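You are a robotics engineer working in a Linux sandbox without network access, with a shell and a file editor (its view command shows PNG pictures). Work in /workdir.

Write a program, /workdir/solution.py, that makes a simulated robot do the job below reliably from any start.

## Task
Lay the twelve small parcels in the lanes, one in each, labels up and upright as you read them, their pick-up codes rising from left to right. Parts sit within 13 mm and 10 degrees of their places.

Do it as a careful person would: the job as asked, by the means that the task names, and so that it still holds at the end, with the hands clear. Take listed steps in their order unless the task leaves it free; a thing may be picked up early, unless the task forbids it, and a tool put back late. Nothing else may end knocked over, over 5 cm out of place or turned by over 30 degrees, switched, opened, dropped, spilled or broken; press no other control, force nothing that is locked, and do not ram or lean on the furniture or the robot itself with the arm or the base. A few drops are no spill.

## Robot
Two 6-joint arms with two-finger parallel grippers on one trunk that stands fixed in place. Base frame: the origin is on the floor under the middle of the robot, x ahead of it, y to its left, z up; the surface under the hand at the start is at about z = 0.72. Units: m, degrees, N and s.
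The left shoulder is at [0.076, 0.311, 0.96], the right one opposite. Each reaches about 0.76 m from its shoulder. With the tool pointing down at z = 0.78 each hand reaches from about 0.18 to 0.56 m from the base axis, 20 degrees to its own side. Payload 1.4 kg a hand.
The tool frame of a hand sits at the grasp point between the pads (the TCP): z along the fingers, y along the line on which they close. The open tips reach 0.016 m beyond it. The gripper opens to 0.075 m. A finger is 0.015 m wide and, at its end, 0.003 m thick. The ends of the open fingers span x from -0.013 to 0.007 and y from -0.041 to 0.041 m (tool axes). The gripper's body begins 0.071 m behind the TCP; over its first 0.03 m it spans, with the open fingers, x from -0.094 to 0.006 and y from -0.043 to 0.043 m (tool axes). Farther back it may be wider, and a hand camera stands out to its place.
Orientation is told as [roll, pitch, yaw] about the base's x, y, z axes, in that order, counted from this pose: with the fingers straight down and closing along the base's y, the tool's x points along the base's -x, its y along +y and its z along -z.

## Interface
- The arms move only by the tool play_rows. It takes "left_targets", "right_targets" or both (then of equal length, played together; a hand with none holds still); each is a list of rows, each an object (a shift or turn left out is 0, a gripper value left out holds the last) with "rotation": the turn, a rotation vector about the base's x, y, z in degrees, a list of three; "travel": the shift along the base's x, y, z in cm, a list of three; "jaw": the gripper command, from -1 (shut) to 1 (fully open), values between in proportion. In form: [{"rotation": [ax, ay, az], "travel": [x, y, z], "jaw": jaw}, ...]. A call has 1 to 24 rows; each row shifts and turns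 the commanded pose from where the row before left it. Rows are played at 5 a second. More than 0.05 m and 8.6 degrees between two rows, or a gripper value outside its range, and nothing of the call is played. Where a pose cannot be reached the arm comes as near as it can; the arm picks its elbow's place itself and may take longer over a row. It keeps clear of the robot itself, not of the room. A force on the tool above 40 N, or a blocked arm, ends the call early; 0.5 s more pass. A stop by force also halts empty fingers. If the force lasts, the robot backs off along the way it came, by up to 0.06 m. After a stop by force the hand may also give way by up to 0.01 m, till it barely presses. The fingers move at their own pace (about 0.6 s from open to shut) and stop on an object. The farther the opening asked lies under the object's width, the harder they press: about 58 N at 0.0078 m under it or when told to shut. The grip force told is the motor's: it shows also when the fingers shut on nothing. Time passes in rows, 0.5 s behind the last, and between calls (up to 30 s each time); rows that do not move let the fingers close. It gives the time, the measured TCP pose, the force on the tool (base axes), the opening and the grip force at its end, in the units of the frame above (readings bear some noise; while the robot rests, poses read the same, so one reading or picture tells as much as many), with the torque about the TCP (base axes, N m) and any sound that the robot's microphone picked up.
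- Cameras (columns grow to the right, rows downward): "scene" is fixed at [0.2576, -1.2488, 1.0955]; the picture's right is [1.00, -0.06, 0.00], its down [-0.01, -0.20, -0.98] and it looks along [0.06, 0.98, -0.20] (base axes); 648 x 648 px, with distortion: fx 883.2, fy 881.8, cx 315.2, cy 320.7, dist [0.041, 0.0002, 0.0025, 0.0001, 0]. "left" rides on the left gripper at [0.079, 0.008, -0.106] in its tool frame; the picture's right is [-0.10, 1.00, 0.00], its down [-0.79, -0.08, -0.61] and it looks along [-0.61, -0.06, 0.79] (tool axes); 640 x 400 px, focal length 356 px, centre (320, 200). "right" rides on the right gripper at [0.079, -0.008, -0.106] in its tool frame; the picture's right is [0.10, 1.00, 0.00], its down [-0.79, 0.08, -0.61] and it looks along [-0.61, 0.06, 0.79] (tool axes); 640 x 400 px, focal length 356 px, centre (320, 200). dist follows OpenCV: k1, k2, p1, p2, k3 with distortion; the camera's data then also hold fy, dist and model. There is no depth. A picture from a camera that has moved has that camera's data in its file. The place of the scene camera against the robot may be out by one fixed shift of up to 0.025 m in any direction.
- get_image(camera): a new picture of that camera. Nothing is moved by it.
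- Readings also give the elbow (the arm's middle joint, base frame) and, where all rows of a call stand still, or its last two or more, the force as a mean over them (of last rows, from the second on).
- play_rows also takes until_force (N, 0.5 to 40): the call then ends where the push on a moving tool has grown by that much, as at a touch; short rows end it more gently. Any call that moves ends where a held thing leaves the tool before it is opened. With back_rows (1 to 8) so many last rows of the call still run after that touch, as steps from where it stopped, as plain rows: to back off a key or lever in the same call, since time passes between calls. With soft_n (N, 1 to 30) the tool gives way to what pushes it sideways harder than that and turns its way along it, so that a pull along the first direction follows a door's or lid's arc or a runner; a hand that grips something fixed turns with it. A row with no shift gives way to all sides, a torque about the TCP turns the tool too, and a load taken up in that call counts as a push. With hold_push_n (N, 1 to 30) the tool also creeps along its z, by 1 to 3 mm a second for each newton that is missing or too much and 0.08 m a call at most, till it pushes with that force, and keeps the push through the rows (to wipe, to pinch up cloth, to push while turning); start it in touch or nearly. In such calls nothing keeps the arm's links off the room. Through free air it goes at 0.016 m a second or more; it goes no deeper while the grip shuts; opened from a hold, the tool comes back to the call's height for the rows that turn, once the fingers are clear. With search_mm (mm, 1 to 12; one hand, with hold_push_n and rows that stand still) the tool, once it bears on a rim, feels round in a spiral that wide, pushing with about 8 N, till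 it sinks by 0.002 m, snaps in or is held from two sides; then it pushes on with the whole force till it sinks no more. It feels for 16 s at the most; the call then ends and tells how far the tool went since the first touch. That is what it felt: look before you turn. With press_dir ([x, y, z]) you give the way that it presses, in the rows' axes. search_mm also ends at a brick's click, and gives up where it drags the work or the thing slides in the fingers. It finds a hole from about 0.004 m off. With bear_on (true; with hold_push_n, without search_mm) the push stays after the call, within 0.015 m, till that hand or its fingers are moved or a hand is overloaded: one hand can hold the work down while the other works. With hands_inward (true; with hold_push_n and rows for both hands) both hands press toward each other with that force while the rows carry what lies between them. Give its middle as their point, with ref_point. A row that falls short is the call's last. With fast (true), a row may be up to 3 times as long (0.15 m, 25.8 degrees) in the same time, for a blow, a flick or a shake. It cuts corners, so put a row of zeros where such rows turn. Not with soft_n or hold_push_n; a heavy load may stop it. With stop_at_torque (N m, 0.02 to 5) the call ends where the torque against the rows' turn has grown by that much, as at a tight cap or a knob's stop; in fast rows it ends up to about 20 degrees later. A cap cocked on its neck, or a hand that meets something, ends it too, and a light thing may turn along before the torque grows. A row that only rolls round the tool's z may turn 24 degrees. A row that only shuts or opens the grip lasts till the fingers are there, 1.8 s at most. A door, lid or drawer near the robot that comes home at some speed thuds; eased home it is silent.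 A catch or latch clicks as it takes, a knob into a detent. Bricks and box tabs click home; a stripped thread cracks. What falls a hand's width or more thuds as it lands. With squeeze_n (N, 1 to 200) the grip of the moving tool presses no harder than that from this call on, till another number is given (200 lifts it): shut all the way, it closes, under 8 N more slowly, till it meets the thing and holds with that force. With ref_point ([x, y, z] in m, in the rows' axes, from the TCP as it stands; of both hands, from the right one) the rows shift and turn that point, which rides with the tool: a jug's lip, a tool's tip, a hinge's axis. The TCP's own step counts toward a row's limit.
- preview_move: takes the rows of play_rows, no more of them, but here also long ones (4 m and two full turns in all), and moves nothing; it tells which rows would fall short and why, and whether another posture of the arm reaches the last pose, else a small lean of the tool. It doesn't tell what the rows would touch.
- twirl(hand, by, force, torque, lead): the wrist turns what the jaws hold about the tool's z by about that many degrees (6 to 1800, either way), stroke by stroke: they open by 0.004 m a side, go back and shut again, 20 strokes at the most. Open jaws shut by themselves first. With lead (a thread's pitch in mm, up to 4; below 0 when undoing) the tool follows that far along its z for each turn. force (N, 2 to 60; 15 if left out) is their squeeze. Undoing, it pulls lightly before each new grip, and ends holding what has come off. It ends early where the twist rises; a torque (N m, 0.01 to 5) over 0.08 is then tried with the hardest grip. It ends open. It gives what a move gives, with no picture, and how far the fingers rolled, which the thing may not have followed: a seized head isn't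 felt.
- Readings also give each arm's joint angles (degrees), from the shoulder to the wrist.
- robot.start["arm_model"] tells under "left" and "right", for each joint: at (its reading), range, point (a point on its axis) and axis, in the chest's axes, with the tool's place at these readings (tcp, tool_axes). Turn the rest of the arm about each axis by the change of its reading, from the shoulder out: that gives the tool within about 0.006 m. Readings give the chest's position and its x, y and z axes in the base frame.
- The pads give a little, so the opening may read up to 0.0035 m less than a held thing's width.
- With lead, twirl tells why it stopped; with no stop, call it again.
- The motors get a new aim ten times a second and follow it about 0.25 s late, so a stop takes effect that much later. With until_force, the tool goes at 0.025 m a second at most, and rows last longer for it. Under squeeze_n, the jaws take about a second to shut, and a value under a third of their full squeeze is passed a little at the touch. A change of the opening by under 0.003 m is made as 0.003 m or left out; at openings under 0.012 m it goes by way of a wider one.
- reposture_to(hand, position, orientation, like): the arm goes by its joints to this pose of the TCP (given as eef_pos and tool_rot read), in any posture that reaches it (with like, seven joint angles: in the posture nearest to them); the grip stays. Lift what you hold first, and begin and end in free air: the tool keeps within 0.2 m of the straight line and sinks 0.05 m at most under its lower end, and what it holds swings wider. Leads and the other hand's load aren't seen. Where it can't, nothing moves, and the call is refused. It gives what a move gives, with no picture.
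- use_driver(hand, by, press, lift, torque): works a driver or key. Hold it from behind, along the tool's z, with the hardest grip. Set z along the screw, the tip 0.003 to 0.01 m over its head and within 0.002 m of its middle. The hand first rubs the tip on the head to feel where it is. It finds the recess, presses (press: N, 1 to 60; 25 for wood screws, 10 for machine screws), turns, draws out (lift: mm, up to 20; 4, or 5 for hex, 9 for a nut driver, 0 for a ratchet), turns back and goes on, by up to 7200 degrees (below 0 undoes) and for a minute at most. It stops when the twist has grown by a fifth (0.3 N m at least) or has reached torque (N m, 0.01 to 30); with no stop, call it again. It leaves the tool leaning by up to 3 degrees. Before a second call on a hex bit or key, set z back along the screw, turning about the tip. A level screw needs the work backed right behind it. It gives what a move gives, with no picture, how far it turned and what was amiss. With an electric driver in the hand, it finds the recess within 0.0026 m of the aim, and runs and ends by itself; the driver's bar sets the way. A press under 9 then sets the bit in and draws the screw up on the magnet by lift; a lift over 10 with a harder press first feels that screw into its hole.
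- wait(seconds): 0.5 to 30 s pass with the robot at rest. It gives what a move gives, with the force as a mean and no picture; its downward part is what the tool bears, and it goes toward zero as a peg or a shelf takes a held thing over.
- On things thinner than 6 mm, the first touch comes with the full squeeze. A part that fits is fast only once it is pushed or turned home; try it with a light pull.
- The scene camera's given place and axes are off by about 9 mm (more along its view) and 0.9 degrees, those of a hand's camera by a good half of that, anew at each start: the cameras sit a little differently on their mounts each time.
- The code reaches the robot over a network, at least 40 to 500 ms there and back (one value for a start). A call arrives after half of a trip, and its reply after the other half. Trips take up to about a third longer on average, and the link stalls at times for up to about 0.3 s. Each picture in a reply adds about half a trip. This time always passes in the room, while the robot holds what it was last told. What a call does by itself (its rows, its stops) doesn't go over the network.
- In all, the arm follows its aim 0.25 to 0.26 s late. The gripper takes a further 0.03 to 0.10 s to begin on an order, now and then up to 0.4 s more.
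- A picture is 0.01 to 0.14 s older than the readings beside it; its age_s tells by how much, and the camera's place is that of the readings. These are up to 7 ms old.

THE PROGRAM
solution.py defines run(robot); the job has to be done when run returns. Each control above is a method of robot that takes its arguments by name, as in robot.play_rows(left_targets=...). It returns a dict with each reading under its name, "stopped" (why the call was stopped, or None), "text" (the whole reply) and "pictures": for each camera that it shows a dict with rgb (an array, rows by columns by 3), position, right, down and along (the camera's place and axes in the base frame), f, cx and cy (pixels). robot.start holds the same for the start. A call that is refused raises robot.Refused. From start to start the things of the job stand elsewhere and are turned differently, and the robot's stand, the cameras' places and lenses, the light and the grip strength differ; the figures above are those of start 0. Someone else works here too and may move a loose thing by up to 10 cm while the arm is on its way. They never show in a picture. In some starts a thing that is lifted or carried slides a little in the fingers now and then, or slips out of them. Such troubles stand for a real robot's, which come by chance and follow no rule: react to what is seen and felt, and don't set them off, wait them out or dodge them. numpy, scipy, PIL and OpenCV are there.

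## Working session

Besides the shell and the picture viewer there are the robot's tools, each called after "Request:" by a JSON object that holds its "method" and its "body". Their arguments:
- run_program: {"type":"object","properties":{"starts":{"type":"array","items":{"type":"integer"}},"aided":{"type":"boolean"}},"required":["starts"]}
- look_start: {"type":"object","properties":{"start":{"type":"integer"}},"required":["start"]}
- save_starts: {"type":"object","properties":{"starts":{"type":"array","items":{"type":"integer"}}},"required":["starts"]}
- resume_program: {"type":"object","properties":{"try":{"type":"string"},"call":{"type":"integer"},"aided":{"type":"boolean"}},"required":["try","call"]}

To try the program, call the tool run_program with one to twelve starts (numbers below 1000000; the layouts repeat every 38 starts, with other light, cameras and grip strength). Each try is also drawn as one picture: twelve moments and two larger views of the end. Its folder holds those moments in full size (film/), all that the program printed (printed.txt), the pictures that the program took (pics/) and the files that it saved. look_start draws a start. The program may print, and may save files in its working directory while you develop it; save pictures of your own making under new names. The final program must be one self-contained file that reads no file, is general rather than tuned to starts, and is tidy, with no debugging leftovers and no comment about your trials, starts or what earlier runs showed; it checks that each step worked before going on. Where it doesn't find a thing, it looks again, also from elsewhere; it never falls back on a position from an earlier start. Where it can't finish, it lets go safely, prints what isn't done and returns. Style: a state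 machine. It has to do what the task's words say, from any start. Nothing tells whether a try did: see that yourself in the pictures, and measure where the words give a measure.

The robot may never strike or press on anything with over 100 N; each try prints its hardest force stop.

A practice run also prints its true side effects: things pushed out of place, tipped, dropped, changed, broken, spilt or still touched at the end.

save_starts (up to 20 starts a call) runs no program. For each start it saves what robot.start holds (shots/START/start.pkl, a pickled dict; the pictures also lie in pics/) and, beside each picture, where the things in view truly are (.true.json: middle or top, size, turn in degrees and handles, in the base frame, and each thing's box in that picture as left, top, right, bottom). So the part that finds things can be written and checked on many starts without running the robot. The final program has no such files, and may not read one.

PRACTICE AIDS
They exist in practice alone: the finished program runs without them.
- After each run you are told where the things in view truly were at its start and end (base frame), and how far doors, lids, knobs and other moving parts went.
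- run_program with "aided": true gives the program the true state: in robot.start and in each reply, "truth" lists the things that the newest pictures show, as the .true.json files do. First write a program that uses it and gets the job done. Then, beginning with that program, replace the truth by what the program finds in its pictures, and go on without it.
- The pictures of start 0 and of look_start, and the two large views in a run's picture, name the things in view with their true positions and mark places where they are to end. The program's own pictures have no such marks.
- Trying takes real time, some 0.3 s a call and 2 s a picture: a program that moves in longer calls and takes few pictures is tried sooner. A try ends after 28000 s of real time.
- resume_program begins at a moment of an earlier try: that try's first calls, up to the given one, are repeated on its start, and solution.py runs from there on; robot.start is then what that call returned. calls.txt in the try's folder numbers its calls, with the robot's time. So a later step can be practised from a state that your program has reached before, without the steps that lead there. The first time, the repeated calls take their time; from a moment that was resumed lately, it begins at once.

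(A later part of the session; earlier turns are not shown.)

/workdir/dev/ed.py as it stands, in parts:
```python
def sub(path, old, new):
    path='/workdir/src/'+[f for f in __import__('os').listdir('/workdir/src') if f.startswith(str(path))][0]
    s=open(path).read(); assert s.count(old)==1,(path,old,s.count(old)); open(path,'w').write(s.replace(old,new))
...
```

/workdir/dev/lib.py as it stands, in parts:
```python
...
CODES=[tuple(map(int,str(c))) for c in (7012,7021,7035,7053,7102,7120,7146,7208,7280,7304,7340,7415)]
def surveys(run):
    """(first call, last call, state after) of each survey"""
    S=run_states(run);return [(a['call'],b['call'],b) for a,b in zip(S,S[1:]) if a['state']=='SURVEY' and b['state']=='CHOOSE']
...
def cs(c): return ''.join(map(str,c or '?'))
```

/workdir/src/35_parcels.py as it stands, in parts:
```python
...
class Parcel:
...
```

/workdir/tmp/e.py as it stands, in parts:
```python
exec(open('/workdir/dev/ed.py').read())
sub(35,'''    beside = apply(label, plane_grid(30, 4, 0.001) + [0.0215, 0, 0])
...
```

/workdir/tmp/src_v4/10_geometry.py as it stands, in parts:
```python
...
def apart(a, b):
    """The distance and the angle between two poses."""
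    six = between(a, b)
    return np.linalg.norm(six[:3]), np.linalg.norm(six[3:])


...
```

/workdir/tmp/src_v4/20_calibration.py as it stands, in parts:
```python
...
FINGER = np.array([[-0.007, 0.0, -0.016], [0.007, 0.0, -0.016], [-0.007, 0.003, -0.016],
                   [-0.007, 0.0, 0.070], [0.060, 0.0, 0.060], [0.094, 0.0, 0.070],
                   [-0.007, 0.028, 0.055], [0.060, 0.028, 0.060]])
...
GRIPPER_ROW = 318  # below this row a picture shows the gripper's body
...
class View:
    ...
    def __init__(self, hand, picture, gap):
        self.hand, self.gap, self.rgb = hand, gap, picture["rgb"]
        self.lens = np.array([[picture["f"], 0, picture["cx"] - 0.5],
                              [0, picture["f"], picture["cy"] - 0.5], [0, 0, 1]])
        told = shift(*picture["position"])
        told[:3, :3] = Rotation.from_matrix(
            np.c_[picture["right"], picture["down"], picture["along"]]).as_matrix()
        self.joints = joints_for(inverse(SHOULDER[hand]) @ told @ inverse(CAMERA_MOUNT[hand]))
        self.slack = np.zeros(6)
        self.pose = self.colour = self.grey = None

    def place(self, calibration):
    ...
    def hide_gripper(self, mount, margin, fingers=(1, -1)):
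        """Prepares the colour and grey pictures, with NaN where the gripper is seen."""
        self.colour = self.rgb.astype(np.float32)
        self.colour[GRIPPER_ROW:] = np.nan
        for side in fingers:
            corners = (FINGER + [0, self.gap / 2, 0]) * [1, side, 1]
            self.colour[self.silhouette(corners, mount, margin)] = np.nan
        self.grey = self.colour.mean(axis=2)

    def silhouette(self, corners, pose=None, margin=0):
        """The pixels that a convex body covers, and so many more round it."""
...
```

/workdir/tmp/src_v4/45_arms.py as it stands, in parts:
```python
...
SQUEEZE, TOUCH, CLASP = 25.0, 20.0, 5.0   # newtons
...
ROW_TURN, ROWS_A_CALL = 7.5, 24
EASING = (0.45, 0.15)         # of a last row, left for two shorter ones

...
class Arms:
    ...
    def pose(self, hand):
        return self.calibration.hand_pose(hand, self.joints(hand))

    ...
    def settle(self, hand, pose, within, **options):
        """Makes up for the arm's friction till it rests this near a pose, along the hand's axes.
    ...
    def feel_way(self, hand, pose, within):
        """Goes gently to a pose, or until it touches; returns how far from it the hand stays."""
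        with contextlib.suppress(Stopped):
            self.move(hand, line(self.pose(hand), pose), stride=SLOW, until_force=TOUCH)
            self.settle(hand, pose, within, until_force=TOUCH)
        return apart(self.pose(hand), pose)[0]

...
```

```bash
cd /workdir; cat src/60*.py
```

```text
# ----------------------------------------------------------------------------
# The job, as a state machine
# ----------------------------------------------------------------------------

# Survey stations of the left hand, mirrored for the right one: the point looked at (x, y),
# the hand's yaw, pitch and roll, and the camera's distance.
STATIONS = [(-0.14, 0.45, -40, 12, 0, 0.28), (-0.09, 0.38, -20, 0, 0, 0.28),
            (0.06, 0.38, 0, 12, 0, 0.28), (-0.10, 0.38, 55, 0, 0, 0.30),
            (-0.18, 0.32, 40, 12, 0, 0.28), (-0.25, 0.32, 0, 12, 0, 0.31),
            (-0.15, 0.32, -20, 18, 0, 0.31), (-0.02, 0.30, 0, -25, 0, 0.28),
            (-0.10, 0.22, 0, 5, -22, 0.32), (-0.21, 0.23, 40, 18, 0, 0.31),
            (-0.23, 0.19, 0, 12, 0, 0.31), (0.04, 0.13, 0, 0, 0, 0.28),
            (0.00, 0.08, -40, 18, 0, 0.31), (-0.10, 0.08, -65, -5, 0, 0.29)]
LOW_LABELS, HIGH_LABELS = 0.041, 0.072   # on the floor, and on another parcel
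PEERING_GAP = 0.013    # fingers this close hide little of a picture
PAD_GIVE = 0.001
BOX_FITS = 0.45        # the share of a box's sides, and of its ends, that has to be seen
HOVER = 0.070          # of the grasp point over a seat, with the fingertips above any parcel
FOR_GRASP = (0.0035, 0.0013, 0.0025)   # how near the hand has to be, along its axes
FOR_RELEASE = (0.0020, 0.0015, 0.0025)


class State(enum.Enum):
    ORIENT = enum.auto()
    SURVEY = enum.auto()
    CHOOSE = enum.auto()
    LIFT_OUT = enum.auto()
    INSPECT = enum.auto()
    PICK_UP = enum.auto()
    HAND_OVER = enum.auto()
    ROUTE = enum.auto()
    SET_DOWN = enum.auto()
    CHECK = enum.auto()
    RECOVER = enum.auto()
    FINISH = enum.auto()


MOST_VISITS = {State.ORIENT: 3, State.SURVEY: 20, State.CHOOSE: 90, State.RECOVER: 20}


class Job:
    def __init__(self, robot):
        self.arms = Arms(robot)
        self.first_views = [View(hand, robot.start["pictures"][hand], self.arms.gap(hand))
                            for hand in SIDE]
        self.calibrated = False
        self.parcels = []
        self.known = {}           # the parcel of each code that has been read, the latest seen last
        self.blocked = []         # what was felt in the way since the last survey
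        self.failures = []        # grasps and releases (hand, pose) that went wrong
        self.overshoot = {}       # for a code, how far from its aim the parcel tends to come to lie
        self.surveyed = False     # nothing has been touched since the last survey
        self.parcel = self.grip = self.seat = None   # the move in hand
        self.aim = None           # the grasp or release that it has come to
        self.hold = None          # the held parcel's pose in the hand
        self.visits = collections.Counter()

    def run(self):
        state = State.ORIENT
        while state is not State.FINISH and self.visits[state] < MOST_VISITS.get(state, math.inf):
            self.visits[state] += 1
            note(self, state.name)
            try:
                state = getattr(self, state.name.lower())()
            except (Stopped, self.arms.robot.Refused) as reason:
                print(f"{state.name} ended early: {reason}")
                note(self, 'STOP', reason)
                state = State.RECOVER
        self.finish()

    # -- what is known --

    def space(self):
        lost = [parcel for parcel in self.known.values() if parcel not in self.parcels]
        obstacles = self.parcels + lost[:LANES - len(self.parcels)] + self.blocked
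        space = Space(self.arms.calibration, obstacles, self.failures)
        return space if self.hold is None else space.without(self.parcel)

    def remember(self, parcels):
        """Notes the parcels' codes; of more than twelve, those longest unseen were misread."""
        seen = {parcel.code: parcel for parcel in parcels if parcel.code is not None}
        unseen = [(code, parcel) for code, parcel in self.known.items() if code not in seen]
        self.known = dict((unseen + list(seen.items()))[-LANES:])

    def lane_of(self, parcel):
        """Its rank among the codes read so far; a middle lane while its own is unread."""
        return LANES // 2 if parcel.code is None else sum(code < parcel.code for code in self.known)

    def in_place(self, parcel):
        if parcel.code is None or not parcel.face_up or not parcel.flat:
            return False
        distance, angle = apart(shift(0, lane_y(self.lane_of(parcel)), LANE_FLOOR), parcel.seat)
        return distance < 0.009 and angle < 6

    def setbacks(self, parcel):
        return sum(parcel.covers(pose[:3, 3], 0.02) for _, pose in self.failures)

    def holds(self, hand, parcel):
        shut = self.arms.reading[hand + "_gripper_force"] > SQUEEZE / 4
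        return shut and -0.012 < self.arms.gap(hand) - parcel.size[1] < 0.004

    # -- moving about --

    def way(self, hand, pose):
        """The legs by which a hand goes up, if it is low, across, and down to a pose that is low."""
        here, load = self.arms.pose(hand), ()
        if self.hold is not None and hand == self.grip.hand:
            load = np.c_[apply(self.hold, CORNERS * self.parcel.size), np.zeros(len(CORNERS))]
        over = raised(pose) if is_low(pose) else pose
        across = self.space().way(hand, raised(here), over, self.arms.gap(hand), load)
        legs = [line(here, raised(here)), across] if is_low(here) else [across[1:]]
        return legs + [line(over, pose)] if is_low(pose) else legs

    def go(self, hand, pose, gap=None):
        self.arms.move(hand, *self.way(hand, pose), gap=gap)

    def go_both(self, poses, gap):
        rows = {hand: self.arms.rows(hand, self.way(hand, pose), BRISK)
                for hand, pose in poses.items()}
        for own in rows.values():
            own[0]["jaw"] = jaw_for(gap)
        self.arms.play(rows)

    def rest_pose(self, hand):
        return self.arms.calibration.base @ shift(0.29, 0.44 * SIDE[hand], 0.95)

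    def park(self, hand):
        if apart(self.arms.pose(hand), self.rest_pose(hand))[0] > 0.03:
            self.go(hand, self.rest_pose(hand))

    def withdraw(self, hand):
        """Opens a hand that is close by the other one and draws it back."""
        self.arms.set_gap(hand, 1.4 * self.arms.gap(hand))
        here = self.arms.pose(hand)
        self.arms.move(hand, line(here, here @ shift(z=STAND_OFF)), stride=2 * SLOW)

    def free(self, hand):
        """Takes an empty hand slowly away from whatever it is near or has caught."""
        arms, here = self.arms, self.arms.pose(hand)
        if apart(here, arms.pose(other_hand(hand)))[0] < 0.1:
            return self.withdraw(hand)
        if arms.reading[hand + "_gripper_force"] > 2 and arms.gap(hand) > PEERING_GAP:
            arms.set_gap(hand, arms.gap(hand) + 2 * LEAST_PLAY)
        if is_low(here):
            arms.move(hand, line(here, raised(here)), stride=SLOW)

    # -- looking --

    def sweep(self, aside):
        """Takes both cameras through the survey stations; returns their pictures."""
        views, resting = [], {hand: self.rest_pose(hand) for hand in SIDE}
        self.go_both(resting, PEERING_GAP)
        for stations in zip(STATIONS, reversed(STATIONS)):
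            poses = {}
            for (hand, side), (x, y, yaw, pitch, roll, distance) in zip(SIDE.items(), stations):
                target = x + aside / 2, side * y + aside, 0.035
                pose = self.space().viewpoint(hand, target, side * yaw, pitch, side * roll, distance)
                if pose is not None:
                    poses[hand] = pose
            if poses:
                self.go_both(poses, PEERING_GAP)
                views += [self.arms.look(hand) for hand in poses]
        self.go_both(resting, PEERING_GAP)
        return views

    def calibrate(self, views):
        self.calibrated = self.arms.calibration.fit(views + self.first_views)
        note(self, 'calibration', self.calibrated, self.arms.calibration.values)
        for view in views:
            view.hide_gripper(self.arms.calibration.mount(view.hand), 6)
        return self.calibrated

    def look_at(self, hand, parcel, yaw):
        """Takes a picture of a lying parcel; returns it, or None if the hand cannot."""
        pose = self.space().viewpoint(hand, parcel.mark, yaw, distance=0.21 if parcel.face_up else 0.28)
        if pose is None:
            return None
        self.go(hand, pose, WIDEST)
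        return self.arms.look(hand)

    def look_closer(self, parcel):
        """Two more pictures of a parcel, by the hand on its side."""
        hand = "left" if parcel.pose[1, 3] > self.arms.calibration.base[1, 3] else "right"
        views = [self.look_at(hand, parcel, yaw) for yaw in (-25, 25)]
        self.park(hand)
        return [view for view in views if view is not None]

    def follow(self, view):
        """Brings the chosen parcel's pose up to date; tells whether the view shows it."""
        parcel = self.parcel
        if not parcel.face_up:
            mask = brown(view) if parcel.carton else wrapping(view, self.space().without(parcel).parcels)
            pose, _, shares = fit_box({view: mask}, parcel.pose, parcel.size, 0.0001)
            note(self, 'box', shares * 100, relative(parcel.pose, pose) * MM)
            if shares.min() > BOX_FITS:
                parcel.pose = pose
            return shares.min() > BOX_FITS
        label = follow_label(view, parcel.code, parcel.pose @ parcel.label)
        note(self, 'label', label is not None and relative(parcel.pose @ parcel.label, label) * MM)
        if label is not None:
            parcel.locate(label, trust=0.5)
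        return label is not None

    def sight(self):
        """Looks for the chosen parcel from where the hand is and, failing that, from elsewhere."""
        hand = self.grip.hand
        if self.follow(self.arms.look(hand)):
            return True
        view = self.look_at(hand, self.parcel, heading(self.arms.pose(hand)))
        return view is not None and self.follow(view)

    def review_hold(self):
        """Looks at the label between the fingers, as the parcel may have slid."""
        hand, parcel = self.grip.hand, self.parcel
        view, mount = self.arms.look(hand), self.arms.calibration.mount(hand)
        view.hide_gripper(mount, 0, fingers=())
        here = view.pose @ inverse(mount)
        expected = here @ self.hold @ parcel.label
        label = held_label(view, parcel.code, expected)
        note(self, 'held', label is not None and relative(expected, label) * MM, self.arms.gap(hand))
        if label is not None and (apart(expected, label) > np.array([0.003, 3.5])).any():
            self.hold = squared(inverse(here) @ label @ inverse(parcel.label))

    def read_offered(self, taker):
        """The held parcel as the other hand sees it: the face toward that hand counts as its top."""
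        giving, offered = self.arms.pose(self.grip.hand), self.parcel.turned()
        offered.pose = max((giving @ self.hold @ turn("x", angle) for angle in range(0, 360, 90)),
                           key=lambda pose: pose[:3, 2] @ self.arms.pose(taker)[:3, 2])
        top = offered.pose @ shift(z=offered.size[2] / 2)
        labels = spot_labels(self.arms.look(taker), top, (0.2, 0.12))
        note(self, 'read', [(round(l, 2), c, relative(top, p) * MM) for l, c, p in labels])
        if labels:
            _, code, label = likest(labels)
            like = self.known.get(code, offered)
            offered = Parcel(label @ inverse(like.label), like.size.copy(), like.carton, code, like.slant)
            self.hold[[0, 2], 3] = apply(inverse(giving), offered.pose[:3, 3])[[0, 2]]
        return offered

    # -- grasps and releases --

    def stance(self):
        """Aims at the chosen parcel; returns the pose above the grasp and the opening for it."""
        hand, parcel, grip = self.grip.hand, self.parcel, self.grip.over_seat(self.parcel)
        self.aim, gap = (hand, parcel.seat @ grip), parcel.size[1] + 2 * LEAST_PLAY
        spare = self.space().without(parcel).room(hand, self.aim[1][None], gap)[1][0] - 0.002
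        return parcel.seat @ shift(z=HOVER - grip[2, 3]) @ grip, gap + 2 * np.clip(spare, 0, 0.005)

    def release_pose(self):
        """The hand's pose that lays the held parcel level on its seat, or as nearly as the arm can."""
        lying = shift(*-self.overshoot.get(self.parcel.code, np.zeros(2))) @ self.lying()
        tilted = np.array([lying @ turn("y", tilt) for tilt in sorted(range(-30, 31, 3), key=abs)])
        bottoms = apply(tilted, CORNERS * self.parcel.size)[..., 2].min(axis=1)
        tilted[:, 2, 3] += self.seat[2, 3] + 0.001 - bottoms
        poses = tilted @ inverse(self.hold)
        turning, clearance = Space(self.arms.calibration, []).room(self.grip.hand, poses, self.parcel.size[1])
        return poses[np.argmax((turning > 1) & (clearance > -0.004))]

    def lying(self):
        """The held parcel's pose once it is on its seat."""
        return self.seat @ shift(z=self.parcel.size[2] / 2) @ turn("x", 0 if self.hold[2, 2] > 0 else 180)

    def let_go(self):
        """Opens the fingers just enough; where something keeps them from it, a little higher."""
        arms, hand, width = self.arms, self.grip.hand, self.parcel.size[1]
        for _ in range(3):
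            arms.set_gap(hand, width + 2 * LEAST_PLAY)
            if arms.gap(hand) > width + LEAST_PLAY:
                return True
            note(self, 'jam', arms.gap(hand), width)
            arms.set_gap(hand, 0.0)
            arms.move(hand, [shift(z=0.004) @ arms.pose(hand)], stride=SLOW)
        return False

    # -- states --

    def orient(self):
        """Finds the rack roughly."""
        self.arms.calibration = Calibration()
        for x, pitch in ((0.27, 0), (0.33, 0), (0.27, 15), (0.36, -12)):
            self.arms.play({hand: self.arms.rows(hand, [line(
                self.arms.pose(hand), shift(x, 0.28 * side, 0.28) @ turn("y", pitch))], BRISK)
                for hand, side in SIDE.items()})
            views = [self.arms.look(hand) for hand in SIDE]
            rack = locate_rack(views)
            if rack is not None:
                self.first_views += views
                self.arms.calibration = Calibration(*rack)
                return State.SURVEY
        return State.FINISH

    def survey(self):
        """Finds all parcels; while some are missing it looks again, from other places."""
        self.parcel, self.aim, self.blocked, views, labels = None, None, [], [], []
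        for attempt in range(3):
            fresh = self.sweep(0.02 * ((self.visits[State.SURVEY] + attempt) % 3 - 1))
            if not self.calibrated and not self.calibrate(fresh):
                return State.ORIENT
            views += fresh
            labels += labels_at(fresh, LOW_LABELS)
            self.parcels = find_parcels(views, labels, self.known)
            if len(self.parcels) < LANES or self.known.keys() - {parcel.code for parcel in self.parcels}:
                labels += labels_at(fresh, HIGH_LABELS)
                self.parcels = find_parcels(views, labels, self.known)
            doubtful = [parcel for parcel in self.parcels
                        if parcel.sightings < 2 and parcel.code not in self.known]
            closer = [view for parcel in doubtful for view in self.look_closer(parcel)]
            if closer:
                views += closer
                labels += labels_at(closer, LOW_LABELS) + labels_at(closer, HIGH_LABELS)
                self.parcels = find_parcels(views, labels, self.known)
            note(self, 'parcels', self.parcels)
            if len(self.parcels) == LANES:
                break
        self.remember(self.parcels)
        self.surveyed = True
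        return State.CHOOSE

    def choose(self):
        """Picks the next move: unread parcels first, those that keep giving trouble last."""
        self.aim = None
        for patience, unread_only in ((2, True), (2, False), (6, False)):
            waiting = [parcel for parcel in self.parcels if self.setbacks(parcel) < patience
                       and (parcel.code is None if unread_only else not self.in_place(parcel))]
            for self.parcel in waiting:
                if self.parcel.pose[0, 3] > RACK_BACK and clasp(self.space(), self.parcel):
                    return State.LIFT_OUT
            move = waiting and next_move(self.space(), self.parcels, waiting, self.lane_of)
            if move:
                self.parcel, self.grip, self.seat = move
                note(self, 'move', self.parcel.code, self.parcel.pose[:3, 3], round(heading(self.parcel.pose)), self.grip, self.seat is not None and (self.seat[:3, 3].round(3), round(heading(self.seat))))
                return State.INSPECT
        return State.FINISH if self.surveyed else State.SURVEY

    def lift_out(self):
        """Clasps a parcel that lies too near the wall for a grip, and brings it forward."""
        arms, parcel = self.arms, self.parcel
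        poses, seat = clasp(self.space(), parcel)
        self.aim, self.surveyed = ("right", poses["right"]), False
        self.go_both({hand: shift(z=CLASP_LIFT) @ pose for hand, pose in poses.items()}, 0.0)
        for hand, pose in poses.items():
            arms.settle(hand, shift(z=CLASP_LIFT) @ pose, FOR_GRASP)
            if arms.feel_way(hand, pose, FOR_GRASP) > 0.008:
                return State.RECOVER
        path = [parcel.seat, shift(z=CLASP_LIFT) @ parcel.seat, shift(z=CLASP_LIFT) @ seat, seat]
        arms.carry_between(parcel.pose[:3, 3], np.array(path)[:, :3, 3])
        note(self, 'parted', [between(poses[hand], arms.pose(hand)) * MM for hand in SIDE], arms.reading['text'])
        return State.SURVEY

    def inspect(self):
        """Looks at the parcel from right above it, as it may have been moved."""
        hand, parcel, before = self.grip.hand, self.parcel, self.parcel.pose
        misplaced = not self.in_place(parcel)
        self.park(other_hand(hand))
        above, gap = self.stance()
        self.go(hand, self.space().vantage(hand, above, parcel.mark, gap), gap)
        if not self.sight():
            self.failures.append(self.aim)
            return State.SURVEY
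        changed = (abs(relative(before, parcel.pose)) > [0.01, 0.006, 0.006, 6, 8, 4]).any()
        return State.CHOOSE if changed or (misplaced and self.in_place(parcel)) else State.PICK_UP

    def pick_up(self):
        arms, hand, parcel = self.arms, self.grip.hand, self.parcel
        above, gap = self.stance()
        self.surveyed, grasp = False, self.aim[1]
        if is_low(arms.pose(hand)) or apart(arms.pose(hand), above)[0] < 0.02:
            arms.move(hand, [above], stride=2 * SLOW)
        else:
            self.go(hand, above, gap)
        arms.settle(hand, above, FOR_GRASP)
        if arms.feel_way(hand, grasp, FOR_GRASP) > 0.008:
            return State.RECOVER
        arms.set_gap(hand, 0.0)
        note(self, 'shut', relative(grasp, arms.pose(hand)) * MM, arms.gap(hand), arms.reading[hand + '_gripper_force'])
        if parcel.code is None and arms.gap(hand) > HEIGHTS[0]:
            parcel.gauge(arms.gap(hand) + PAD_GIVE)
        if not self.holds(hand, parcel):
            return State.RECOVER
        parcel.gauge(arms.gap(hand) + PAD_GIVE)
        self.aim, self.hold = None, squared(inverse(arms.pose(hand)) @ parcel.pose)
        arms.move(hand, line(grasp, raised(shift(z=0.03) @ grasp)), stride=2 * SLOW)
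        if not self.holds(hand, parcel):
            return State.RECOVER
        return State.HAND_OVER if self.seat is None else State.SET_DOWN

    def hand_over(self):
        """Turns a parcel toward label up: the other hand takes it by another face."""
        arms, parcel, giver = self.arms, self.parcel, self.grip.hand
        plan = turnover(self.space(), parcel, [self.grip])
        if plan is None:
            return State.ROUTE
        _, taking, poses = plan
        taker = taking.hand
        self.go(giver, poses[0])
        self.go(taker, poses[1] @ shift(z=STAND_OFF), WIDEST)
        if not self.holds(giver, parcel):
            return State.RECOVER
        offered = self.read_offered(taker)
        taking = replace(taking, facing=0 if offered.pose[:3, 0] @ poses[1][:3, 0] > 0 else 180)
        back = offered.pose @ shift(z=-offered.size[2] / 2)
        given_at = relative(back @ turn("z", taking.facing), arms.pose(giver))[0]
        offset = min(taking.offset, given_at - (0.058 if parcel.on_side else 0.047))
        if offset < 0.016 - offered.size[0] / 2:
            self.park(taker)
            return State.ROUTE
        grasp = back @ replace(taking, offset=offset).over_seat(offered)
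        note(self, 'grasp', between(poses[1], grasp) * MM, offset)
        near = grasp @ shift(z=0.045)
        arms.move(taker, line(arms.pose(taker), near), stride=SLOW)
        arms.settle(taker, near, FOR_GRASP)
        if arms.feel_way(taker, grasp, FOR_GRASP) > 0.008:
            return State.RECOVER
        arms.set_gap(taker, 0.0)
        note(self, 'taken', between(grasp, arms.pose(taker)) * MM, arms.gap(taker), arms.gap(giver))
        if not self.holds(taker, offered):
            return State.RECOVER
        offered.size[1] = arms.gap(taker) + PAD_GIVE
        self.parcels[self.parcels.index(parcel)] = self.parcel = offered
        self.grip, self.hold = taking, squared(inverse(arms.pose(taker)) @ offered.pose)
        self.remember([offered])
        self.withdraw(giver)
        self.park(giver)
        return State.ROUTE

    def route(self):
        """Finds a seat for the parcel in hand."""
        costs, seats = routes(self.space(), self.parcel, self.lane_of(self.parcel), self.parcel.code is not None)
        index = GRIPS.index(self.grip)
        self.seat = seats[index]
        note(self, 'onward', costs[index], self.seat[:3, 3], heading(self.seat))
        return State.SET_DOWN if costs[index] < np.inf else State.FINISH

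    def set_down(self):
        arms, hand, parcel = self.arms, self.grip.hand, self.parcel
        self.aim = hand, self.release_pose()
        self.go(hand, raised(self.aim[1]))
        if not self.holds(hand, parcel):
            return State.RECOVER
        if parcel.code is not None:
            self.review_hold()
        release = self.release_pose()
        above = shift(z=0.018) @ release
        arms.move(hand, line(arms.pose(hand), raised(release)), line(raised(release), above),
                  stride=1.5 * SLOW)
        arms.settle(hand, above, FOR_RELEASE)
        short = arms.feel_way(hand, release, FOR_GRASP)
        note(self, 'down', between(release, arms.pose(hand)) * MM, arms.reading[hand + '_contact_force'])
        if short > 0.012 or not self.holds(hand, parcel) or not self.let_go():
            self.blocked.append(Parcel(self.lying(), parcel.size, parcel.carton))
            return State.RECOVER
        parcel.pose, self.hold, self.aim = self.lying(), None, None
        return State.CHECK

    def check(self):
        """Lifts the open hand off the parcel and sees where it has come to lie."""
        hand, parcel, here = self.grip.hand, self.parcel, self.arms.pose(self.grip.hand)
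        meant_to_stay, above = self.in_place(parcel), raised(here, self.seat[2, 3] + HOVER)
        vantage = self.space().vantage(hand, above, parcel.mark, self.arms.gap(hand))
        self.arms.move(hand, line(here, above), line(above, vantage), stride=1.5 * SLOW)
        if self.blocked or (parcel.face_up and parcel.code is None) or not self.sight():
            return State.SURVEY
        if meant_to_stay and not self.in_place(parcel):
            miss = np.clip((parcel.pose - self.seat)[:2, 3], -0.004, 0.004)
            self.overshoot[parcel.code] = np.clip(self.overshoot.get(parcel.code, 0) + miss, -0.006, 0.006)
            self.failures.append((hand, here))
            note(self, 'missed', miss * 1e3)
        return State.CHOOSE

    def recover(self):
        """Frees the empty hands; a parcel that is still held is laid down elsewhere."""
        if self.aim is not None:
            self.failures.append(self.aim)
        if self.hold is not None and not self.holds(self.grip.hand, self.parcel):
            self.hold = None
        self.aim, self.surveyed = None, False
        hands = sorted(SIDE, reverse=self.visits[State.RECOVER] % 2 == 0)   # one may bar the other
        for hand in hands:
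            if self.hold is None or hand != self.grip.hand:
                self.free(hand)
                self.park(hand)
        if self.hold is not None:
            return State.ROUTE
        return State.SURVEY if self.calibrated else State.ORIENT

    def finish(self):
        """Lays down what is still held, clears the hands away and tells what is left undone."""
        if self.hold is not None:
            hand, here = self.grip.hand, self.arms.pose(self.grip.hand)
            with contextlib.suppress(Stopped, self.arms.robot.Refused):
                self.arms.feel_way(hand, shift(z=LEAST_GRASP - here[2, 3]) @ here, FOR_GRASP)
                self.let_go()
            self.parcel.pose, self.hold = self.arms.pose(hand) @ self.hold, None
        for hand in SIDE:
            with contextlib.suppress(Stopped, self.arms.robot.Refused):
                self.park(hand)
        undone = ["".join(map(str, parcel.code or "unread")) for parcel in self.parcels
                  if not self.in_place(parcel)]
        if undone:
            print("Not in place:", ", ".join(undone))
        if len(self.parcels) < LANES:
            print(f"{LANES - len(self.parcels)} of the parcels were not found.")
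        elif not undone:
            print("All parcels lie in their lanes.")


def squared(hold):
    """A parcel's pose in the hand once the fingers have centred it and turned it square."""
    across = np.array([0.0, np.sign(hold[1, 1]), 0.0])
    along = hold[:3, 0] * [1, 0, 1] / math.hypot(hold[0, 0], hold[2, 0])
    pose = shift(hold[0, 3], 0, hold[2, 3])
    pose[:3, :3] = np.c_[along, across, np.cross(along, across)]
    return pose


def run(robot):
    Job(robot).run()
```

```bash
cd /workdir; cat dev/lib.py dev/debug.py dev/mischief.py dev/build.py dev/events.sh dev/t_all.py; ls runs tmp/spots; df -h . | tail -1; free -m
```

```text
import glob,pickle,sys,time
for _f in sorted(glob.glob('/workdir/src/[1-9]*.py')): exec(compile(open(_f).read(),_f,'exec'))
np.set_printoptions(precision=2,suppress=True,linewidth=220)
def load_views(run):
    L=pickle.load(open(f'/workdir/runs/{run}/log.pkl','rb'))
    V=[View(e['h'],e['pic'],e['read'][e['h']+'_finger_gap']) for e in L]
    for v,e in zip(V,L): v.tag=e['tag']
    return V
def sheet(ims,cols,name='a',scale=1):
    ims=[np.clip(np.nan_to_num(i),0,255).astype(np.uint8) for i in ims]
    ims=[cv2.cvtColor(i,cv2.COLOR_GRAY2BGR) if i.ndim==2 else i[...,::-1] for i in ims]
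    ims+=[np.zeros_like(ims[0])]*(-len(ims)%cols)
    m=np.vstack([np.hstack(ims[i:i+cols]) for i in range(0,len(ims),cols)])
    cv2.imwrite(f'/workdir/tmp/{name}.png',cv2.resize(m,None,fx=scale,fy=scale,interpolation=cv2.INTER_AREA if scale<1 else cv2.INTER_CUBIC))
def load_cal(run):
    V=[v for v in load_views(run) if v.tag!='first']+start_views(run)
    vals,guess,sl=pickle.load(open(f'/workdir/runs/{run}/cal.pkl','rb'))
    C=Calibration(*guess[:2]);C.adopt(vals)
    for v,s in zip(V,sl):
        v.slack=s;v.place(C);v.hide_gripper(C.mount(v.hand),10)
    return C,V

def start_views(run):
    S=pickle.load(open(f'/workdir/shots/{run.split("start")[1]}/start.pkl','rb'))
    return [View(h,S['pictures'][h],S[h+'_finger_gap']) for h in SIDE]
import json
RACKS={24:(.47,0),7:(.57,.05),9:(.62,0),26:(.57,.15),28:(.47,-.05),35:(.47,.05)}
def truth(k):
    d=json.load(open(f'/workdir/shots/{k}/pics/000_scene.true.json'));X,Y=RACKS[k%38];out=[]
    for t in d['things']:
        c=t['centre'];out.append(dict(x=c[0]-X,y=c[1]-Y,top=t['foot_top_z'][1]-.72,yaw=wrap(t['yaw']+90),size=t['size'],down=t['tilt']>90))
    return out
def grid(w,h,step):
    a,b=np.meshgrid((np.arange(w)-(w-1)/2)*step,(np.arange(h)-(h-1)/2)*step)
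    return np.dstack([-b,-a,0*a])
def run_views(run):
    out={}
    with open(f'/workdir/runs/{run}/views.pkl','rb') as f:
        while True:
            try: n,h,p,g=pickle.load(f)
            except EOFError: break
            out[n]=(h,p,g)
    return out
def run_states(run):
    out=[]
    with open(f'/workdir/runs/{run}/states.pkl','rb') as f:
        while True:
            try: out.append(pickle.load(f))
            except EOFError: return out
def run_state(run,n,full=False):
    S=[s for s in run_states(run) if s['call']<=n][-1];C=Calibration(*S['guess'][:2]);C.adopt(S['values'])
    return (C,[Parcel(*p) for p in S['parcels']])+((S,) if full else ())
def note(*a): pass
MM=np.array([1e3,1e3,1e3,1,1,1])
def get_view(VV,n,C,margin=6):
    h,p,g=VV[n];p=dict(p);p['rgb']=cv2.imdecode(p['rgb'],1);v=View(h,p,g);v.place(C);v.hide_gripper(C.mount(h),margin);return v
def overlay(v,P):
    im=v.rgb.copy();im[np.isnan(v.grey)]//=2
    for p in P:
        c=v.pixels(apply(p.pose,CORNERS*p.size)).astype(int)
        for i,j in itertools.combinations(range(8),2):
            if bin(i^j).count('1')==1 and (c[[i,j]]!=-9).all(): cv2.line(im,tuple(c[i].tolist()),tuple(c[j].tolist()),(0,255,0),1)
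        if p.face_up:
            c=v.pixels(apply(p.pose@p.label,np.array([[1,1,0],[1,-1,0],[-1,-1,0],[-1,1,0]])*[.0145,.021,0])).astype(np.int32)
            cv2.polylines(im,[c],True,(255,0,255),1)
    return im
def wrap(d): return (d+180.)%360.-180.
CODES=[tuple(map(int,str(c))) for c in (7012,7021,7035,7053,7102,7120,7146,7208,7280,7304,7340,7415)]
def surveys(run):
    """(first call, last call, state after) of each survey"""
    S=run_states(run);return [(a['call'],b['call'],b) for a,b in zip(S,S[1:]) if a['state']=='SURVEY' and b['state']=='CHOOSE']
def survey_views(run,k,VV=None):
    VV=VV or run_views(run);a,b,S=surveys(run)[k];C=Calibration(*S['guess'][:2]);C.adopt(S['values'])
    return C,[get_view(VV,n,C) for n in VV if a<n<=b and (n+2 not in VV or VV[n+2][0]!=VV[n][0] or n+1 in VV)],[Parcel(*p) for p in S['parcels']]
def cs(c): return ''.join(map(str,c or '?'))


# DEBUG
import pickle, time
MM = np.array([1e3, 1e3, 1e3, 1, 1, 1])
np.set_printoptions(precision=1, suppress=True, linewidth=250)
_T0 = time.time(); _LOG = open('notes.txt', 'w'); _PICS = []; _CALLS = [0]; _LAST = [None]
def note(job, *a):
    arms = getattr(job, "arms", job) if job is not None else _LAST[0]; _LAST[0] = arms
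    if a[0] == 'parcels':
        a = ('parcels', len(a[1]), ''.join('\n        %s%s n=%d %s yaw %.1f tilt %.0f %s' % (''.join(map(str, p.code or '?')), 'c' * int(p.carton), p.sightings, p.pose[:3, 3] * 1e3, heading(p.pose), math.degrees(math.acos(min(1, max(-1, p.pose[2, 2])))), p.size * 1e3) for p in sorted(a[1], key=lambda p: p.code or (9,))))
    with np.printoptions(precision=3 if a[0] in ('calibration', 'move', 'onward') else 1):
        print('%4d %4.0f %6.1f' % (_CALLS[0], time.time() - _T0, arms.reading.get('t', 0)), *[round(float(x), 4) if isinstance(x, (float, np.floating)) else x for x in a], file=_LOG, flush=True)
    if a[0] in ('INSPECT', 'SURVEY', 'PICK_UP', 'CHECK', 'CHOOSE', 'SET_DOWN', 'HAND_OVER', 'RECOVER', 'LIFT_OUT'):
        with open('states.pkl', 'ab') as f:
            pickle.dump(dict(call=_CALLS[0], state=a[0], values=arms.calibration.values, guess=arms.calibration.guess, parcels=[(p.pose, p.size.copy(), p.carton, p.code, p.slant) for p in job.parcels],
                             chosen=job.parcels.index(job.parcel) if job.parcel in job.parcels else None, grip=job.grip and tuple(vars(job.grip).values()), seat=job.seat, hold=job.hold), f)
class _Spy:
    def __init__(s, r): s._r = r; s.start = s.last = r.start; s.Refused = r.Refused
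    def __getattr__(s, n):
        def call(**k):
            _CALLS[0] += 1
            r = getattr(s._r, n)(**k)
            if n == 'get_image':
                p = dict(r['pictures'][k['camera']]); p['rgb'] = cv2.imencode('.jpg', p['rgb'], [cv2.IMWRITE_JPEG_QUALITY, 97, cv2.IMWRITE_JPEG_SAMPLING_FACTOR, cv2.IMWRITE_JPEG_SAMPLING_FACTOR_444])[1]
                with open('views.pkl', 'ab') as f: pickle.dump((_CALLS[0], k['camera'], p, s.last[k['camera'] + '_finger_gap']), f)
            else:
                s.last = r
                odd = [l for l in r['text'].split('\n') if any(w in l for w in ('reach', 'sound', 'short', 'thud', 'left the', 'stopp', 'slid', 'slip'))]
                if odd or r['stopped']: print('   !', _CALLS[0], r['stopped'], odd, file=_LOG, flush=True)
            return r
        return call
def run(robot):
    Job(_Spy(robot)).run()

# FAULT INJECTION (practice only)
class Clumsy(Job):
    drops = 0
    def set_down(self):
        if not hasattr(self, 'rng'):
            self.rng = np.random.default_rng(int(abs(self.arms.calibration.values[1]) * 1e7) + SEED)
        rng, hand = self.rng, self.grip.hand
        if self.drops >= DROPS or self.parcel.code is None or rng.random() > 0.35:
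            return super().set_down()
        for _ in range(300):
            roll = rng.choice([0, 1], p=[PLAIN, 1 - PLAIN]) * rng.uniform(50, 120) * -SIDE[hand]
            pose = shift(rng.uniform(-0.2, 0.0), rng.uniform(-0.42, 0.42), rng.uniform(0.115, 0.16)) @ turn("z", rng.uniform(-70, 70)) @ turn("x", roll) @ turn("y", self.grip.pitch)
            turning, clearance = self.space().room(hand, pose[None], WIDEST)
            if turning[0] > 4 and clearance[0] > 0.02 and SIDE[hand] * (pose[1, 3] - self.arms.calibration.base[1, 3]) > -0.1: break
        else:
            return super().set_down()
        self.drops += 1
        self.go(hand, pose)
        self.arms.set_gap(hand, WIDEST)
        if roll: self.arms.move(hand, line(pose, shift(z=0.03) @ pose @ shift(z=0.06)))
        note(self, 'MISCHIEF', self.parcel.code, pose[:3, 3] * 1e3, roll)
        self.aim = None
        return State.RECOVER
def run(robot):
    Clumsy(_Spy(robot)).run()
import glob,sys,re
src='\n\n'.join(open(f).read().strip('\n')+'\n' for f in sorted(glob.glob('/workdir/src/[0-9]*.py')))
if 'final' in sys.argv:
    src=re.sub(r'(?m)^ *note\(.*\n','',src)
else: src+=open('/workdir/dev/debug.py').read()
if 'mischief' in sys.argv:
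    src+='\nSEED, DROPS, PLAIN = %s\n'%sys.argv[-1]+open('/workdir/dev/mischief.py').read()
open('/workdir/solution.py','w').write(src);compile(src,'s','exec');print(len(src.split('\n')),'lines')
#!/bin/bash
bash dev/brief.sh $1 | grep -v '^ 7[0-9][0-9][0-9]c\? n=.* tilt 0 ' | grep -v -E ' calibration| (label|held|shut|down) \[| unlabelled |^ ! ' | cut -c1-130
exec(open('/workdir/dev/lib.py').read())
import os
cv2.setNumThreads(1)
LOG=[]
def note(j,*a):
    if a[0]=='unlabelled': LOG.append('      %s %s'%(a[1],' | '.join('%s %s %s'%tuple(np.round(x).astype(int) for x in f) for f in a[2])))
names=sorted(f[:-4] for f in os.listdir('/workdir/tmp/spots'))
if len(sys.argv)>2: names=sys.argv[2:]
else: names=names[int(sys.argv[1])::2]
for name in names:
    run,k=name.rsplit('_',1);k=int(k);C,V,P0=survey_views(run,k);LOG.clear();t=time.time()
    L=[(l,c,p,V[i]) for l,c,p,i in pickle.load(open(f'/workdir/tmp/spots/{name}.pkl','rb'))]
    P=find_parcels(V,L,{})
    print(name,len(V),'old',len(P0),'new',len(P),'t%.0f'%(time.time()-t),'missing',[cs(c) for c in CODES if c not in [p.code for p in P]],'odd',[(cs(p.code),p.sightings) for p in P if p.code and (p.code not in CODES or p.sightings<2)],flush=True)
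    print('\n'.join(LOG),flush=True) if LOG else None
runs:
002_start0
004_start7
005_start24
005_start7
005_start9
006_start6
007_start0
007_start15
007_start19
007_start20
007_start21
007_start22
007_start26
007_start28
007_start32
007_start33
007_start35
007_start4
008_start24
009_start24
010_start24
010_start26
010_start28
010_start35
010_start7
010_start9
011_start35
012_start1
012_start2
012_start3
012_start35
013_start10
013_start11
013_start12
013_start13
013_start14
013_start16
013_start17
013_start18
013_start23
013_start35
013_start5
013_start8
014_start18
014_start25
015_start13
015_start16
015_start17
015_start23
015_start27
015_start29
015_start30
015_start31
015_start34
015_start36
015_start37
015_start8
016_start0
016_start1
016_start10
016_start11
016_start12
016_start2
016_start3
016_start4
016_start5
016_start6
016_start7
016_start9

tmp/spots:
012_start1_0.pkl
012_start1_1.pkl
012_start2_0.pkl
012_start2_1.pkl
012_start2_2.pkl
012_start35_0.pkl
012_start3_0.pkl
012_start3_1.pkl
012_start3_2.pkl
012_start3_3.pkl
012_start3_4.pkl
012_start3_5.pkl
012_start3_6.pkl
013_start10_0.pkl
013_start10_1.pkl
013_start10_2.pkl
013_start11_0.pkl
013_start11_1.pkl
013_start11_2.pkl
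013_start11_3.pkl
013_start12_0.pkl
013_start12_1.pkl
013_start12_2.pkl
013_start12_3.pkl
013_start13_0.pkl
013_start13_1.pkl
013_start13_2.pkl
013_start13_3.pkl
013_start13_4.pkl
013_start13_5.pkl
013_start13_6.pkl
013_start14_0.pkl
013_start14_1.pkl
013_start16_0.pkl
013_start16_1.pkl
013_start16_2.pkl
013_start17_0.pkl
013_start17_1.pkl
013_start17_2.pkl
013_start17_3.pkl
013_start17_4.pkl
013_start18_0.pkl
013_start23_0.pkl
013_start23_1.pkl
013_start23_2.pkl
013_start23_3.pkl
013_start35_0.pkl
013_start35_1.pkl
013_start35_2.pkl
013_start35_3.pkl
013_start5_0.pkl
013_start5_1.pkl
013_start5_2.pkl
013_start8_0.pkl
013_start8_1.pkl
013_start8_2.pkl
013_start8_3.pkl
013_start8_4.pkl
/dev/vda        252G  8.9G   73G  11% /
               total        used        free      shared  buff/cache   available
Mem:            3984         374        3386          13         469        3610
Swap:              0           0           0
```

```bash
cd /workdir; cat dev/ed.py; cp -r src tmp/src_v4b; python - <<'E'
exec(open('/workdir/dev/ed.py').read())
sub(20,'''        self.pose = self.colour = self.grey = None
''','''        self.pose = self.grey = None
''')
sub(20,'''        """Prepares the colour and grey pictures, with NaN where the gripper is seen."""
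        self.colour = self.rgb.astype(np.float32)
        self.colour[GRIPPER_ROW:] = np.nan
        for side in fingers:
            corners = (FINGER + [0, self.gap / 2, 0]) * [1, side, 1]
            self.colour[self.silhouette(corners, mount, margin)] = np.nan
        self.grey = self.colour.mean(axis=2)
''','''        """Prepares the grey picture, with NaN where the gripper is seen."""
        self.grey = self.rgb.mean(axis=2, dtype=np.float32)
        self.grey[GRIPPER_ROW:] = np.nan
        for side in fingers:
            corners = (FINGER + [0, self.gap / 2, 0]) * [1, side, 1]
            self.grey[self.silhouette(corners, mount, margin)] = np.nan

    @property
    def colour(self):
        return np.where(np.isnan(self.grey)[..., None], np.float32(np.nan), self.rgb)
''')
sub(45,'''            self.settle(hand, pose, within, until_force=TOUCH)
''','''            if apart(self.pose(hand), pose)[0] < HELD_BACK:
                self.settle(hand, pose, within, until_force=TOUCH)
''')
sub(45,'''EASING = (0.45, 0.15) ''','''HELD_BACK = 0.012             # a hand that stays this far from its aim has met something
EASING = (0.45, 0.15) ''')
sub(60,"if short > 0.012 or","if short > HELD_BACK or")
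E
python dev/build.py final; python - <<'E'
exec(open('/workdir/dev/lib.py').read())
print(np.where(np.zeros((2,2,1),bool),np.float32(np.nan),np.zeros((2,2,3),np.uint8)).dtype)
for r in ['016_start10','016_start7','016_start1','016_start4','016_start0','016_start2','016_start3','016_start9','016_start11']:
    print(r)
    for k,(a,b,S) in enumerate(surveys(r)):
        P=[Parcel(*p) for p in S['parcels']]
        tl=lambda p: math.degrees(math.acos(min(1,abs(p.pose[2,2]))))
        print('  ',k,a,b,len(P),'miss',[cs(c) for c in CODES if c not in [p.code for p in P]],'odd',[(cs(p.code),(p.pose[:3,3]*1e3).round().astype(int).tolist(),round(tl(p))) for p in P if p.code not in CODES or tl(p)>1])
E
```

```text
def sub(path, old, new):
    path='/workdir/src/'+[f for f in __import__('os').listdir('/workdir/src') if f.startswith(str(path))][0]
    s=open(path).read(); assert s.count(old)==1,(path,old,s.count(old)); open(path,'w').write(s.replace(old,new))
def cut(path, start, end, new):
    path='/workdir/src/'+[f for f in __import__('os').listdir('/workdir/src') if f.startswith(str(path))][0]
    s=open(path).read(); a=s.index(start); b=s.index(end,a) if end else len(s); open(path,'w').write(s[:a]+new+s[b:])
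1946 lines
float32
016_start10
   0 3 59 12 miss ['7102', '7208'] odd [('?', [-219, 176, 15], 0), ('?', [-198, -100, 21], 0)]
   1 177 223 12 miss [] odd [('7146', [13, -11, 43], 23)]
   2 252 296 12 miss [] odd []
   3 415 459 12 miss [] odd []
   4 468 517 12 miss ['7053'] odd [('7175', [-140, 48, 25], 7)]
   5 521 570 12 miss ['7053'] odd [('?', [-144, 51, 18], 0)]
   6 574 623 12 miss ['7053'] odd [('?', [-144, 52, 19], 0)]
   7 633 683 12 miss ['7053'] odd [('7102', [-98, 206, 29], 17), ('7175', [-139, 48, 25], 7)]
   8 764 813 12 miss ['7053'] odd [('?', [-143, 57, 19], 0)]
   9 817 866 12 miss ['7053'] odd [('?', [-140, 56, 20], 0)]
   10 870 914 12 miss ['7053'] odd [('7175', [-139, 48, 25], 7)]
   11 920 969 12 miss [] odd [('7053', [-138, 35, 25], 18)]
   12 1041 1085 12 miss [] odd []
016_start7
   0 3 62 12 miss ['7102', '7208'] odd [('?', [-212, 183, 15], 0), ('?', [-176, -78, 21], 0)]
   1 122 279 11 miss ['7021', '7102'] odd [('7415', [-50, -159, 67], 1), ('?', [-1, -108, 27], 0)]
   2 317 373 12 miss ['7021', '7102', '7415'] odd [('?', [-166, 1, 15], 0), ('?', [0, -180, 30], 0), ('?', [-45, -227, 48], 0)]
   3 405 556 11 miss ['7021', '7415'] odd [('?', [0, -180, 30], 0)]
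   4 592 641 12 miss ['7021'] odd [('7415', [-104, -232, 31], 12), ('?', [-163, 191, 19], 0)]
   5 679 730 12 miss ['7415'] odd [('7425', [-154, -230, 23], 13)]
   6 735 877 11 miss ['7340', '7415'] odd [('7445', [-151, -236, 28], 28)]
   7 888 1027 12 miss ['7340'] odd [('7415', [-143, -231, 38], 27), ('?', [-217, -266, 17], 0)]
   8 1036 1177 11 miss ['7340', '7415'] odd [('7425', [-138, -232, 33], 29)]
   9 1186 1328 10 miss ['7035', '7340', '7415'] odd [('7435', [-138, -233, 33], 29)]
   10 1352 1519 11 miss ['7035', '7146', '7340', '7415'] odd [('7410', [-140, -233, 37], 28), ('?', [-127, 81, 17], 0), ('?', [-220, -266, 15], 0)]
   11 1523 1687 11 miss ['7035', '7146', '7340'] odd [('7415', [-141, -233, 38], 28), ('?', [-127, 81, 17], 0), ('?', [-216, -263, 16], 0)]
   12 1691 1850 10 miss ['7035', '7146', '7340', '7415'] odd [('7470', [-140, -233, 36], 28), ('?', [-127, 81, 17], 0)]
   13 1972 2119 10 miss ['7035', '7146', '7340', '7415'] odd [('7425', [-139, -233, 34], 29), ('?', [-126, 81, 17], 0)]
   14 2123 2287 10 miss ['7035', '7146', '7340', '7415'] odd [('7476', [-141, -232, 36], 28), ('?', [-127, 81, 17], 0)]
   15 2291 2445 10 miss ['7035', '7146', '7340', '7415'] odd [('7410', [-141, -233, 37], 28), ('?', [-126, 81, 17], 0)]
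   16 2449 2598 10 miss ['7035', '7146', '7340', '7415'] odd [('7476', [-141, -233, 37], 28), ('?', [-126, 81, 17], 0)]
   17 2721 2870 11 miss ['7035', '7146'] odd [('?', [-127, 81, 17], 0)]
016_start1
   0 3 57 12 miss ['7102', '7208'] odd [('?', [-205, 197, 15], 0), ('?', [-199, -100, 22], 0)]
   1 113 162 12 miss ['7415'] odd [('?', [-207, -71, 19], 0)]
   2 184 233 12 miss ['7415'] odd [('?', [-151, -384, 28], 0)]
   3 237 286 12 miss ['7415'] odd [('?', [-147, -387, 28], 0)]
   4 309 360 12 miss ['7415'] odd [('?', [-141, -37, 17], 0)]
   5 384 433 12 miss ['7415'] odd [('?', [-150, 264, 18], 0)]
   6 487 536 12 miss ['7415'] odd [('7170', [-206, 435, 39], 2)]
   7 653 804 11 miss ['7102', '7415'] odd [('?', [-23, 16, 31], 0)]
   8 813 911 12 miss ['7102', '7415'] odd [('?', [-24, 17, 31], 0), ('?', [-147, 155, 19], 0)]
   9 915 1064 11 miss ['7102', '7415'] odd [('?', [-24, 17, 31], 0)]
   10 1072 1223 11 miss ['7102', '7415'] odd [('?', [-24, 15, 31], 0)]
   11 1335 1391 12 miss ['7102', '7415'] odd [('?', [-24, 15, 31], 0), ('?', [-142, 195, 19], 0)]
   12 1568 1617 12 miss ['7102'] odd [('?', [-23, 16, 31], 0)]
   13 1627 1676 12 miss ['7102'] odd [('?', [-23, 16, 31], 0)]
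   14 1684 1735 12 miss ['7102'] odd [('?', [-22, 16, 31], 0)]
   15 1744 1793 12 miss ['7102', '7280'] odd [('7780', [-7, -183, 32], 0), ('?', [-22, 17, 31], 0)]
   16 1884 1933 12 miss ['7102'] odd [('?', [-24, 23, 34], 0)]
   17 1964 2015 12 miss ['7102'] odd [('?', [-22, 22, 31], 0)]
016_start4
   0 3 57 12 miss ['7102', '7208'] odd [('?', [-216, 195, 15], 0), ('?', [-198, -86, 21], 0)]
   1 78 127 12 miss ['7102'] odd [('7208', [-156, 151, 34], 17), ('?', [-218, 198, 15], 0)]
   2 178 227 12 miss ['7208'] odd [('?', [-163, -99, 26], 0)]
   3 252 301 12 miss ['7208'] odd [('?', [-145, -118, 21], 0)]
   4 323 367 12 miss [] odd [('7208', [-103, 186, 34], 11)]
   5 395 451 12 miss ['7208'] odd [('?', [-188, 168, 21], 0)]
   6 475 624 11 miss ['7208', '7340'] odd [('?', [-165, -120, 22], 0)]
   7 668 805 11 miss ['7340'] odd []
   8 846 978 11 miss ['7340'] odd []
   9 999 1131 11 miss ['7340'] odd []
   10 1156 1297 11 miss ['7340'] odd []
   11 1346 1485 11 miss ['7340'] odd []
   12 1497 1634 11 miss ['7340'] odd []
   13 1762 1811 12 miss ['7340'] odd [('?', [-153, 29, 26], 0)]
   14 1874 1918 12 miss [] odd []
   15 1927 1971 12 miss [] odd []
   16 1997 2041 12 miss [] odd []
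016_start0
   0 3 57 12 miss ['7102', '7208'] odd [('?', [-195, 187, 15], 0), ('?', [-209, -108, 21], 0)]
   1 147 196 12 miss ['7146'] odd [('?', [-188, 130, 14], 0)]
   2 248 292 12 miss [] odd []
   3 321 365 12 miss [] odd []
   4 372 416 12 miss [] odd []
   5 425 476 12 miss ['7102'] odd [('?', [-89, 297, 29], 0)]
   6 525 659 11 miss ['7208'] odd [('7102', [-31, -97, 67], 1)]
   7 730 776 12 miss [] odd []
   8 826 870 12 miss [] odd []
   9 962 1008 12 miss [] odd []
016_start2
   0 3 57 12 miss ['7102', '7208'] odd [('?', [-195, 201, 15], 0), ('?', [-184, -98, 21], 0)]
   1 194 238 12 miss [] odd []
   2 277 323 12 miss [] odd []
   3 332 380 12 miss [] odd []
   4 390 439 12 miss ['7280'] odd [('?', [-159, -366, 25], 0)]
   5 443 492 12 miss ['7280'] odd [('?', [-160, -365, 27], 0)]
   6 496 547 12 miss ['7280'] odd [('?', [-161, -366, 20], 0)]
   7 705 754 12 miss ['7280'] odd [('?', [-153, -370, 26], 0)]
   8 777 826 12 miss ['7280'] odd [('?', [-191, -161, 18], 0)]
   9 867 911 12 miss [] odd []
016_start3
   0 3 57 12 miss ['7102', '7208'] odd [('?', [-198, 198, 15], 0), ('?', [-200, -101, 22], 0)]
   1 131 182 12 miss ['7012'] odd [('?', [-135, 398, 18], 0)]
   2 260 304 12 miss [] odd [('7102', [-51, 232, 36], 5)]
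   3 389 438 12 miss ['7120'] odd [('?', [-224, -57, 19], 0)]
   4 490 622 11 miss ['7146'] odd [('7120', [-20, -51, 65], 10)]
   5 741 787 12 miss [] odd []
   6 803 847 12 miss [] odd []
016_start9
   0 3 57 12 miss ['7102', '7208'] odd [('?', [-213, 184, 15], 0), ('?', [-198, -116, 21], 0)]
   1 82 135 12 miss ['7208'] odd [('?', [-198, -116, 21], 0)]
   2 187 231 12 miss [] odd [('7208', [-84, -38, 35], 14)]
   3 285 329 12 miss [] odd []
   4 340 384 12 miss [] odd []
   5 589 633 12 miss [] odd []
016_start11
   0 3 57 12 miss ['7102', '7208'] odd [('?', [-177, 198, 15], 0), ('?', [-212, -104, 21], 0)]
   1 313 362 12 miss ['7053'] odd [('?', [-135, -266, 18], 0)]
   2 387 438 12 miss ['7053'] odd [('?', [-123, 169, 19], 0)]
   3 463 509 12 miss [] odd []
   4 518 566 12 miss [] odd []
   5 660 708 12 miss [] odd []
```

```bash
cd /workdir; cat dev/near.py; python dev/near.py 016_start7 1036 1130 -142 -231 40
```

```text
exec(open('/workdir/dev/lib.py').read())
# crops round a point in all views between two calls
run=sys.argv[1];a,b=map(int,sys.argv[2:4]);pt=np.array([float(x) for x in sys.argv[4:7]])/1e3
VV=run_views(run);C,P=run_state(run,b+1);ims=[]
for n in VV:
    if a<n<=b:
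        v=get_view(VV,n,C);px=v.pixels(pt)
        if 20<px[0]<620 and 10<px[1]<300 and not np.isnan(v.grey[int(px[1]),int(px[0])]):
            im=overlay(v,P) if 'o' in sys.argv else v.rgb
            s=int(0.09*v.lens[0,0]/np.linalg.norm(v.eye-pt));im=cv2.getRectSubPix(im,(2*s,2*s),tuple(map(float,px)));im=cv2.resize(im,(320,320),interpolation=cv2.INTER_CUBIC)
            cv2.putText(im,str(n),(5,20),0,.7,(255,255,0),2);ims.append(im)
sheet(ims[-15:],5)
```

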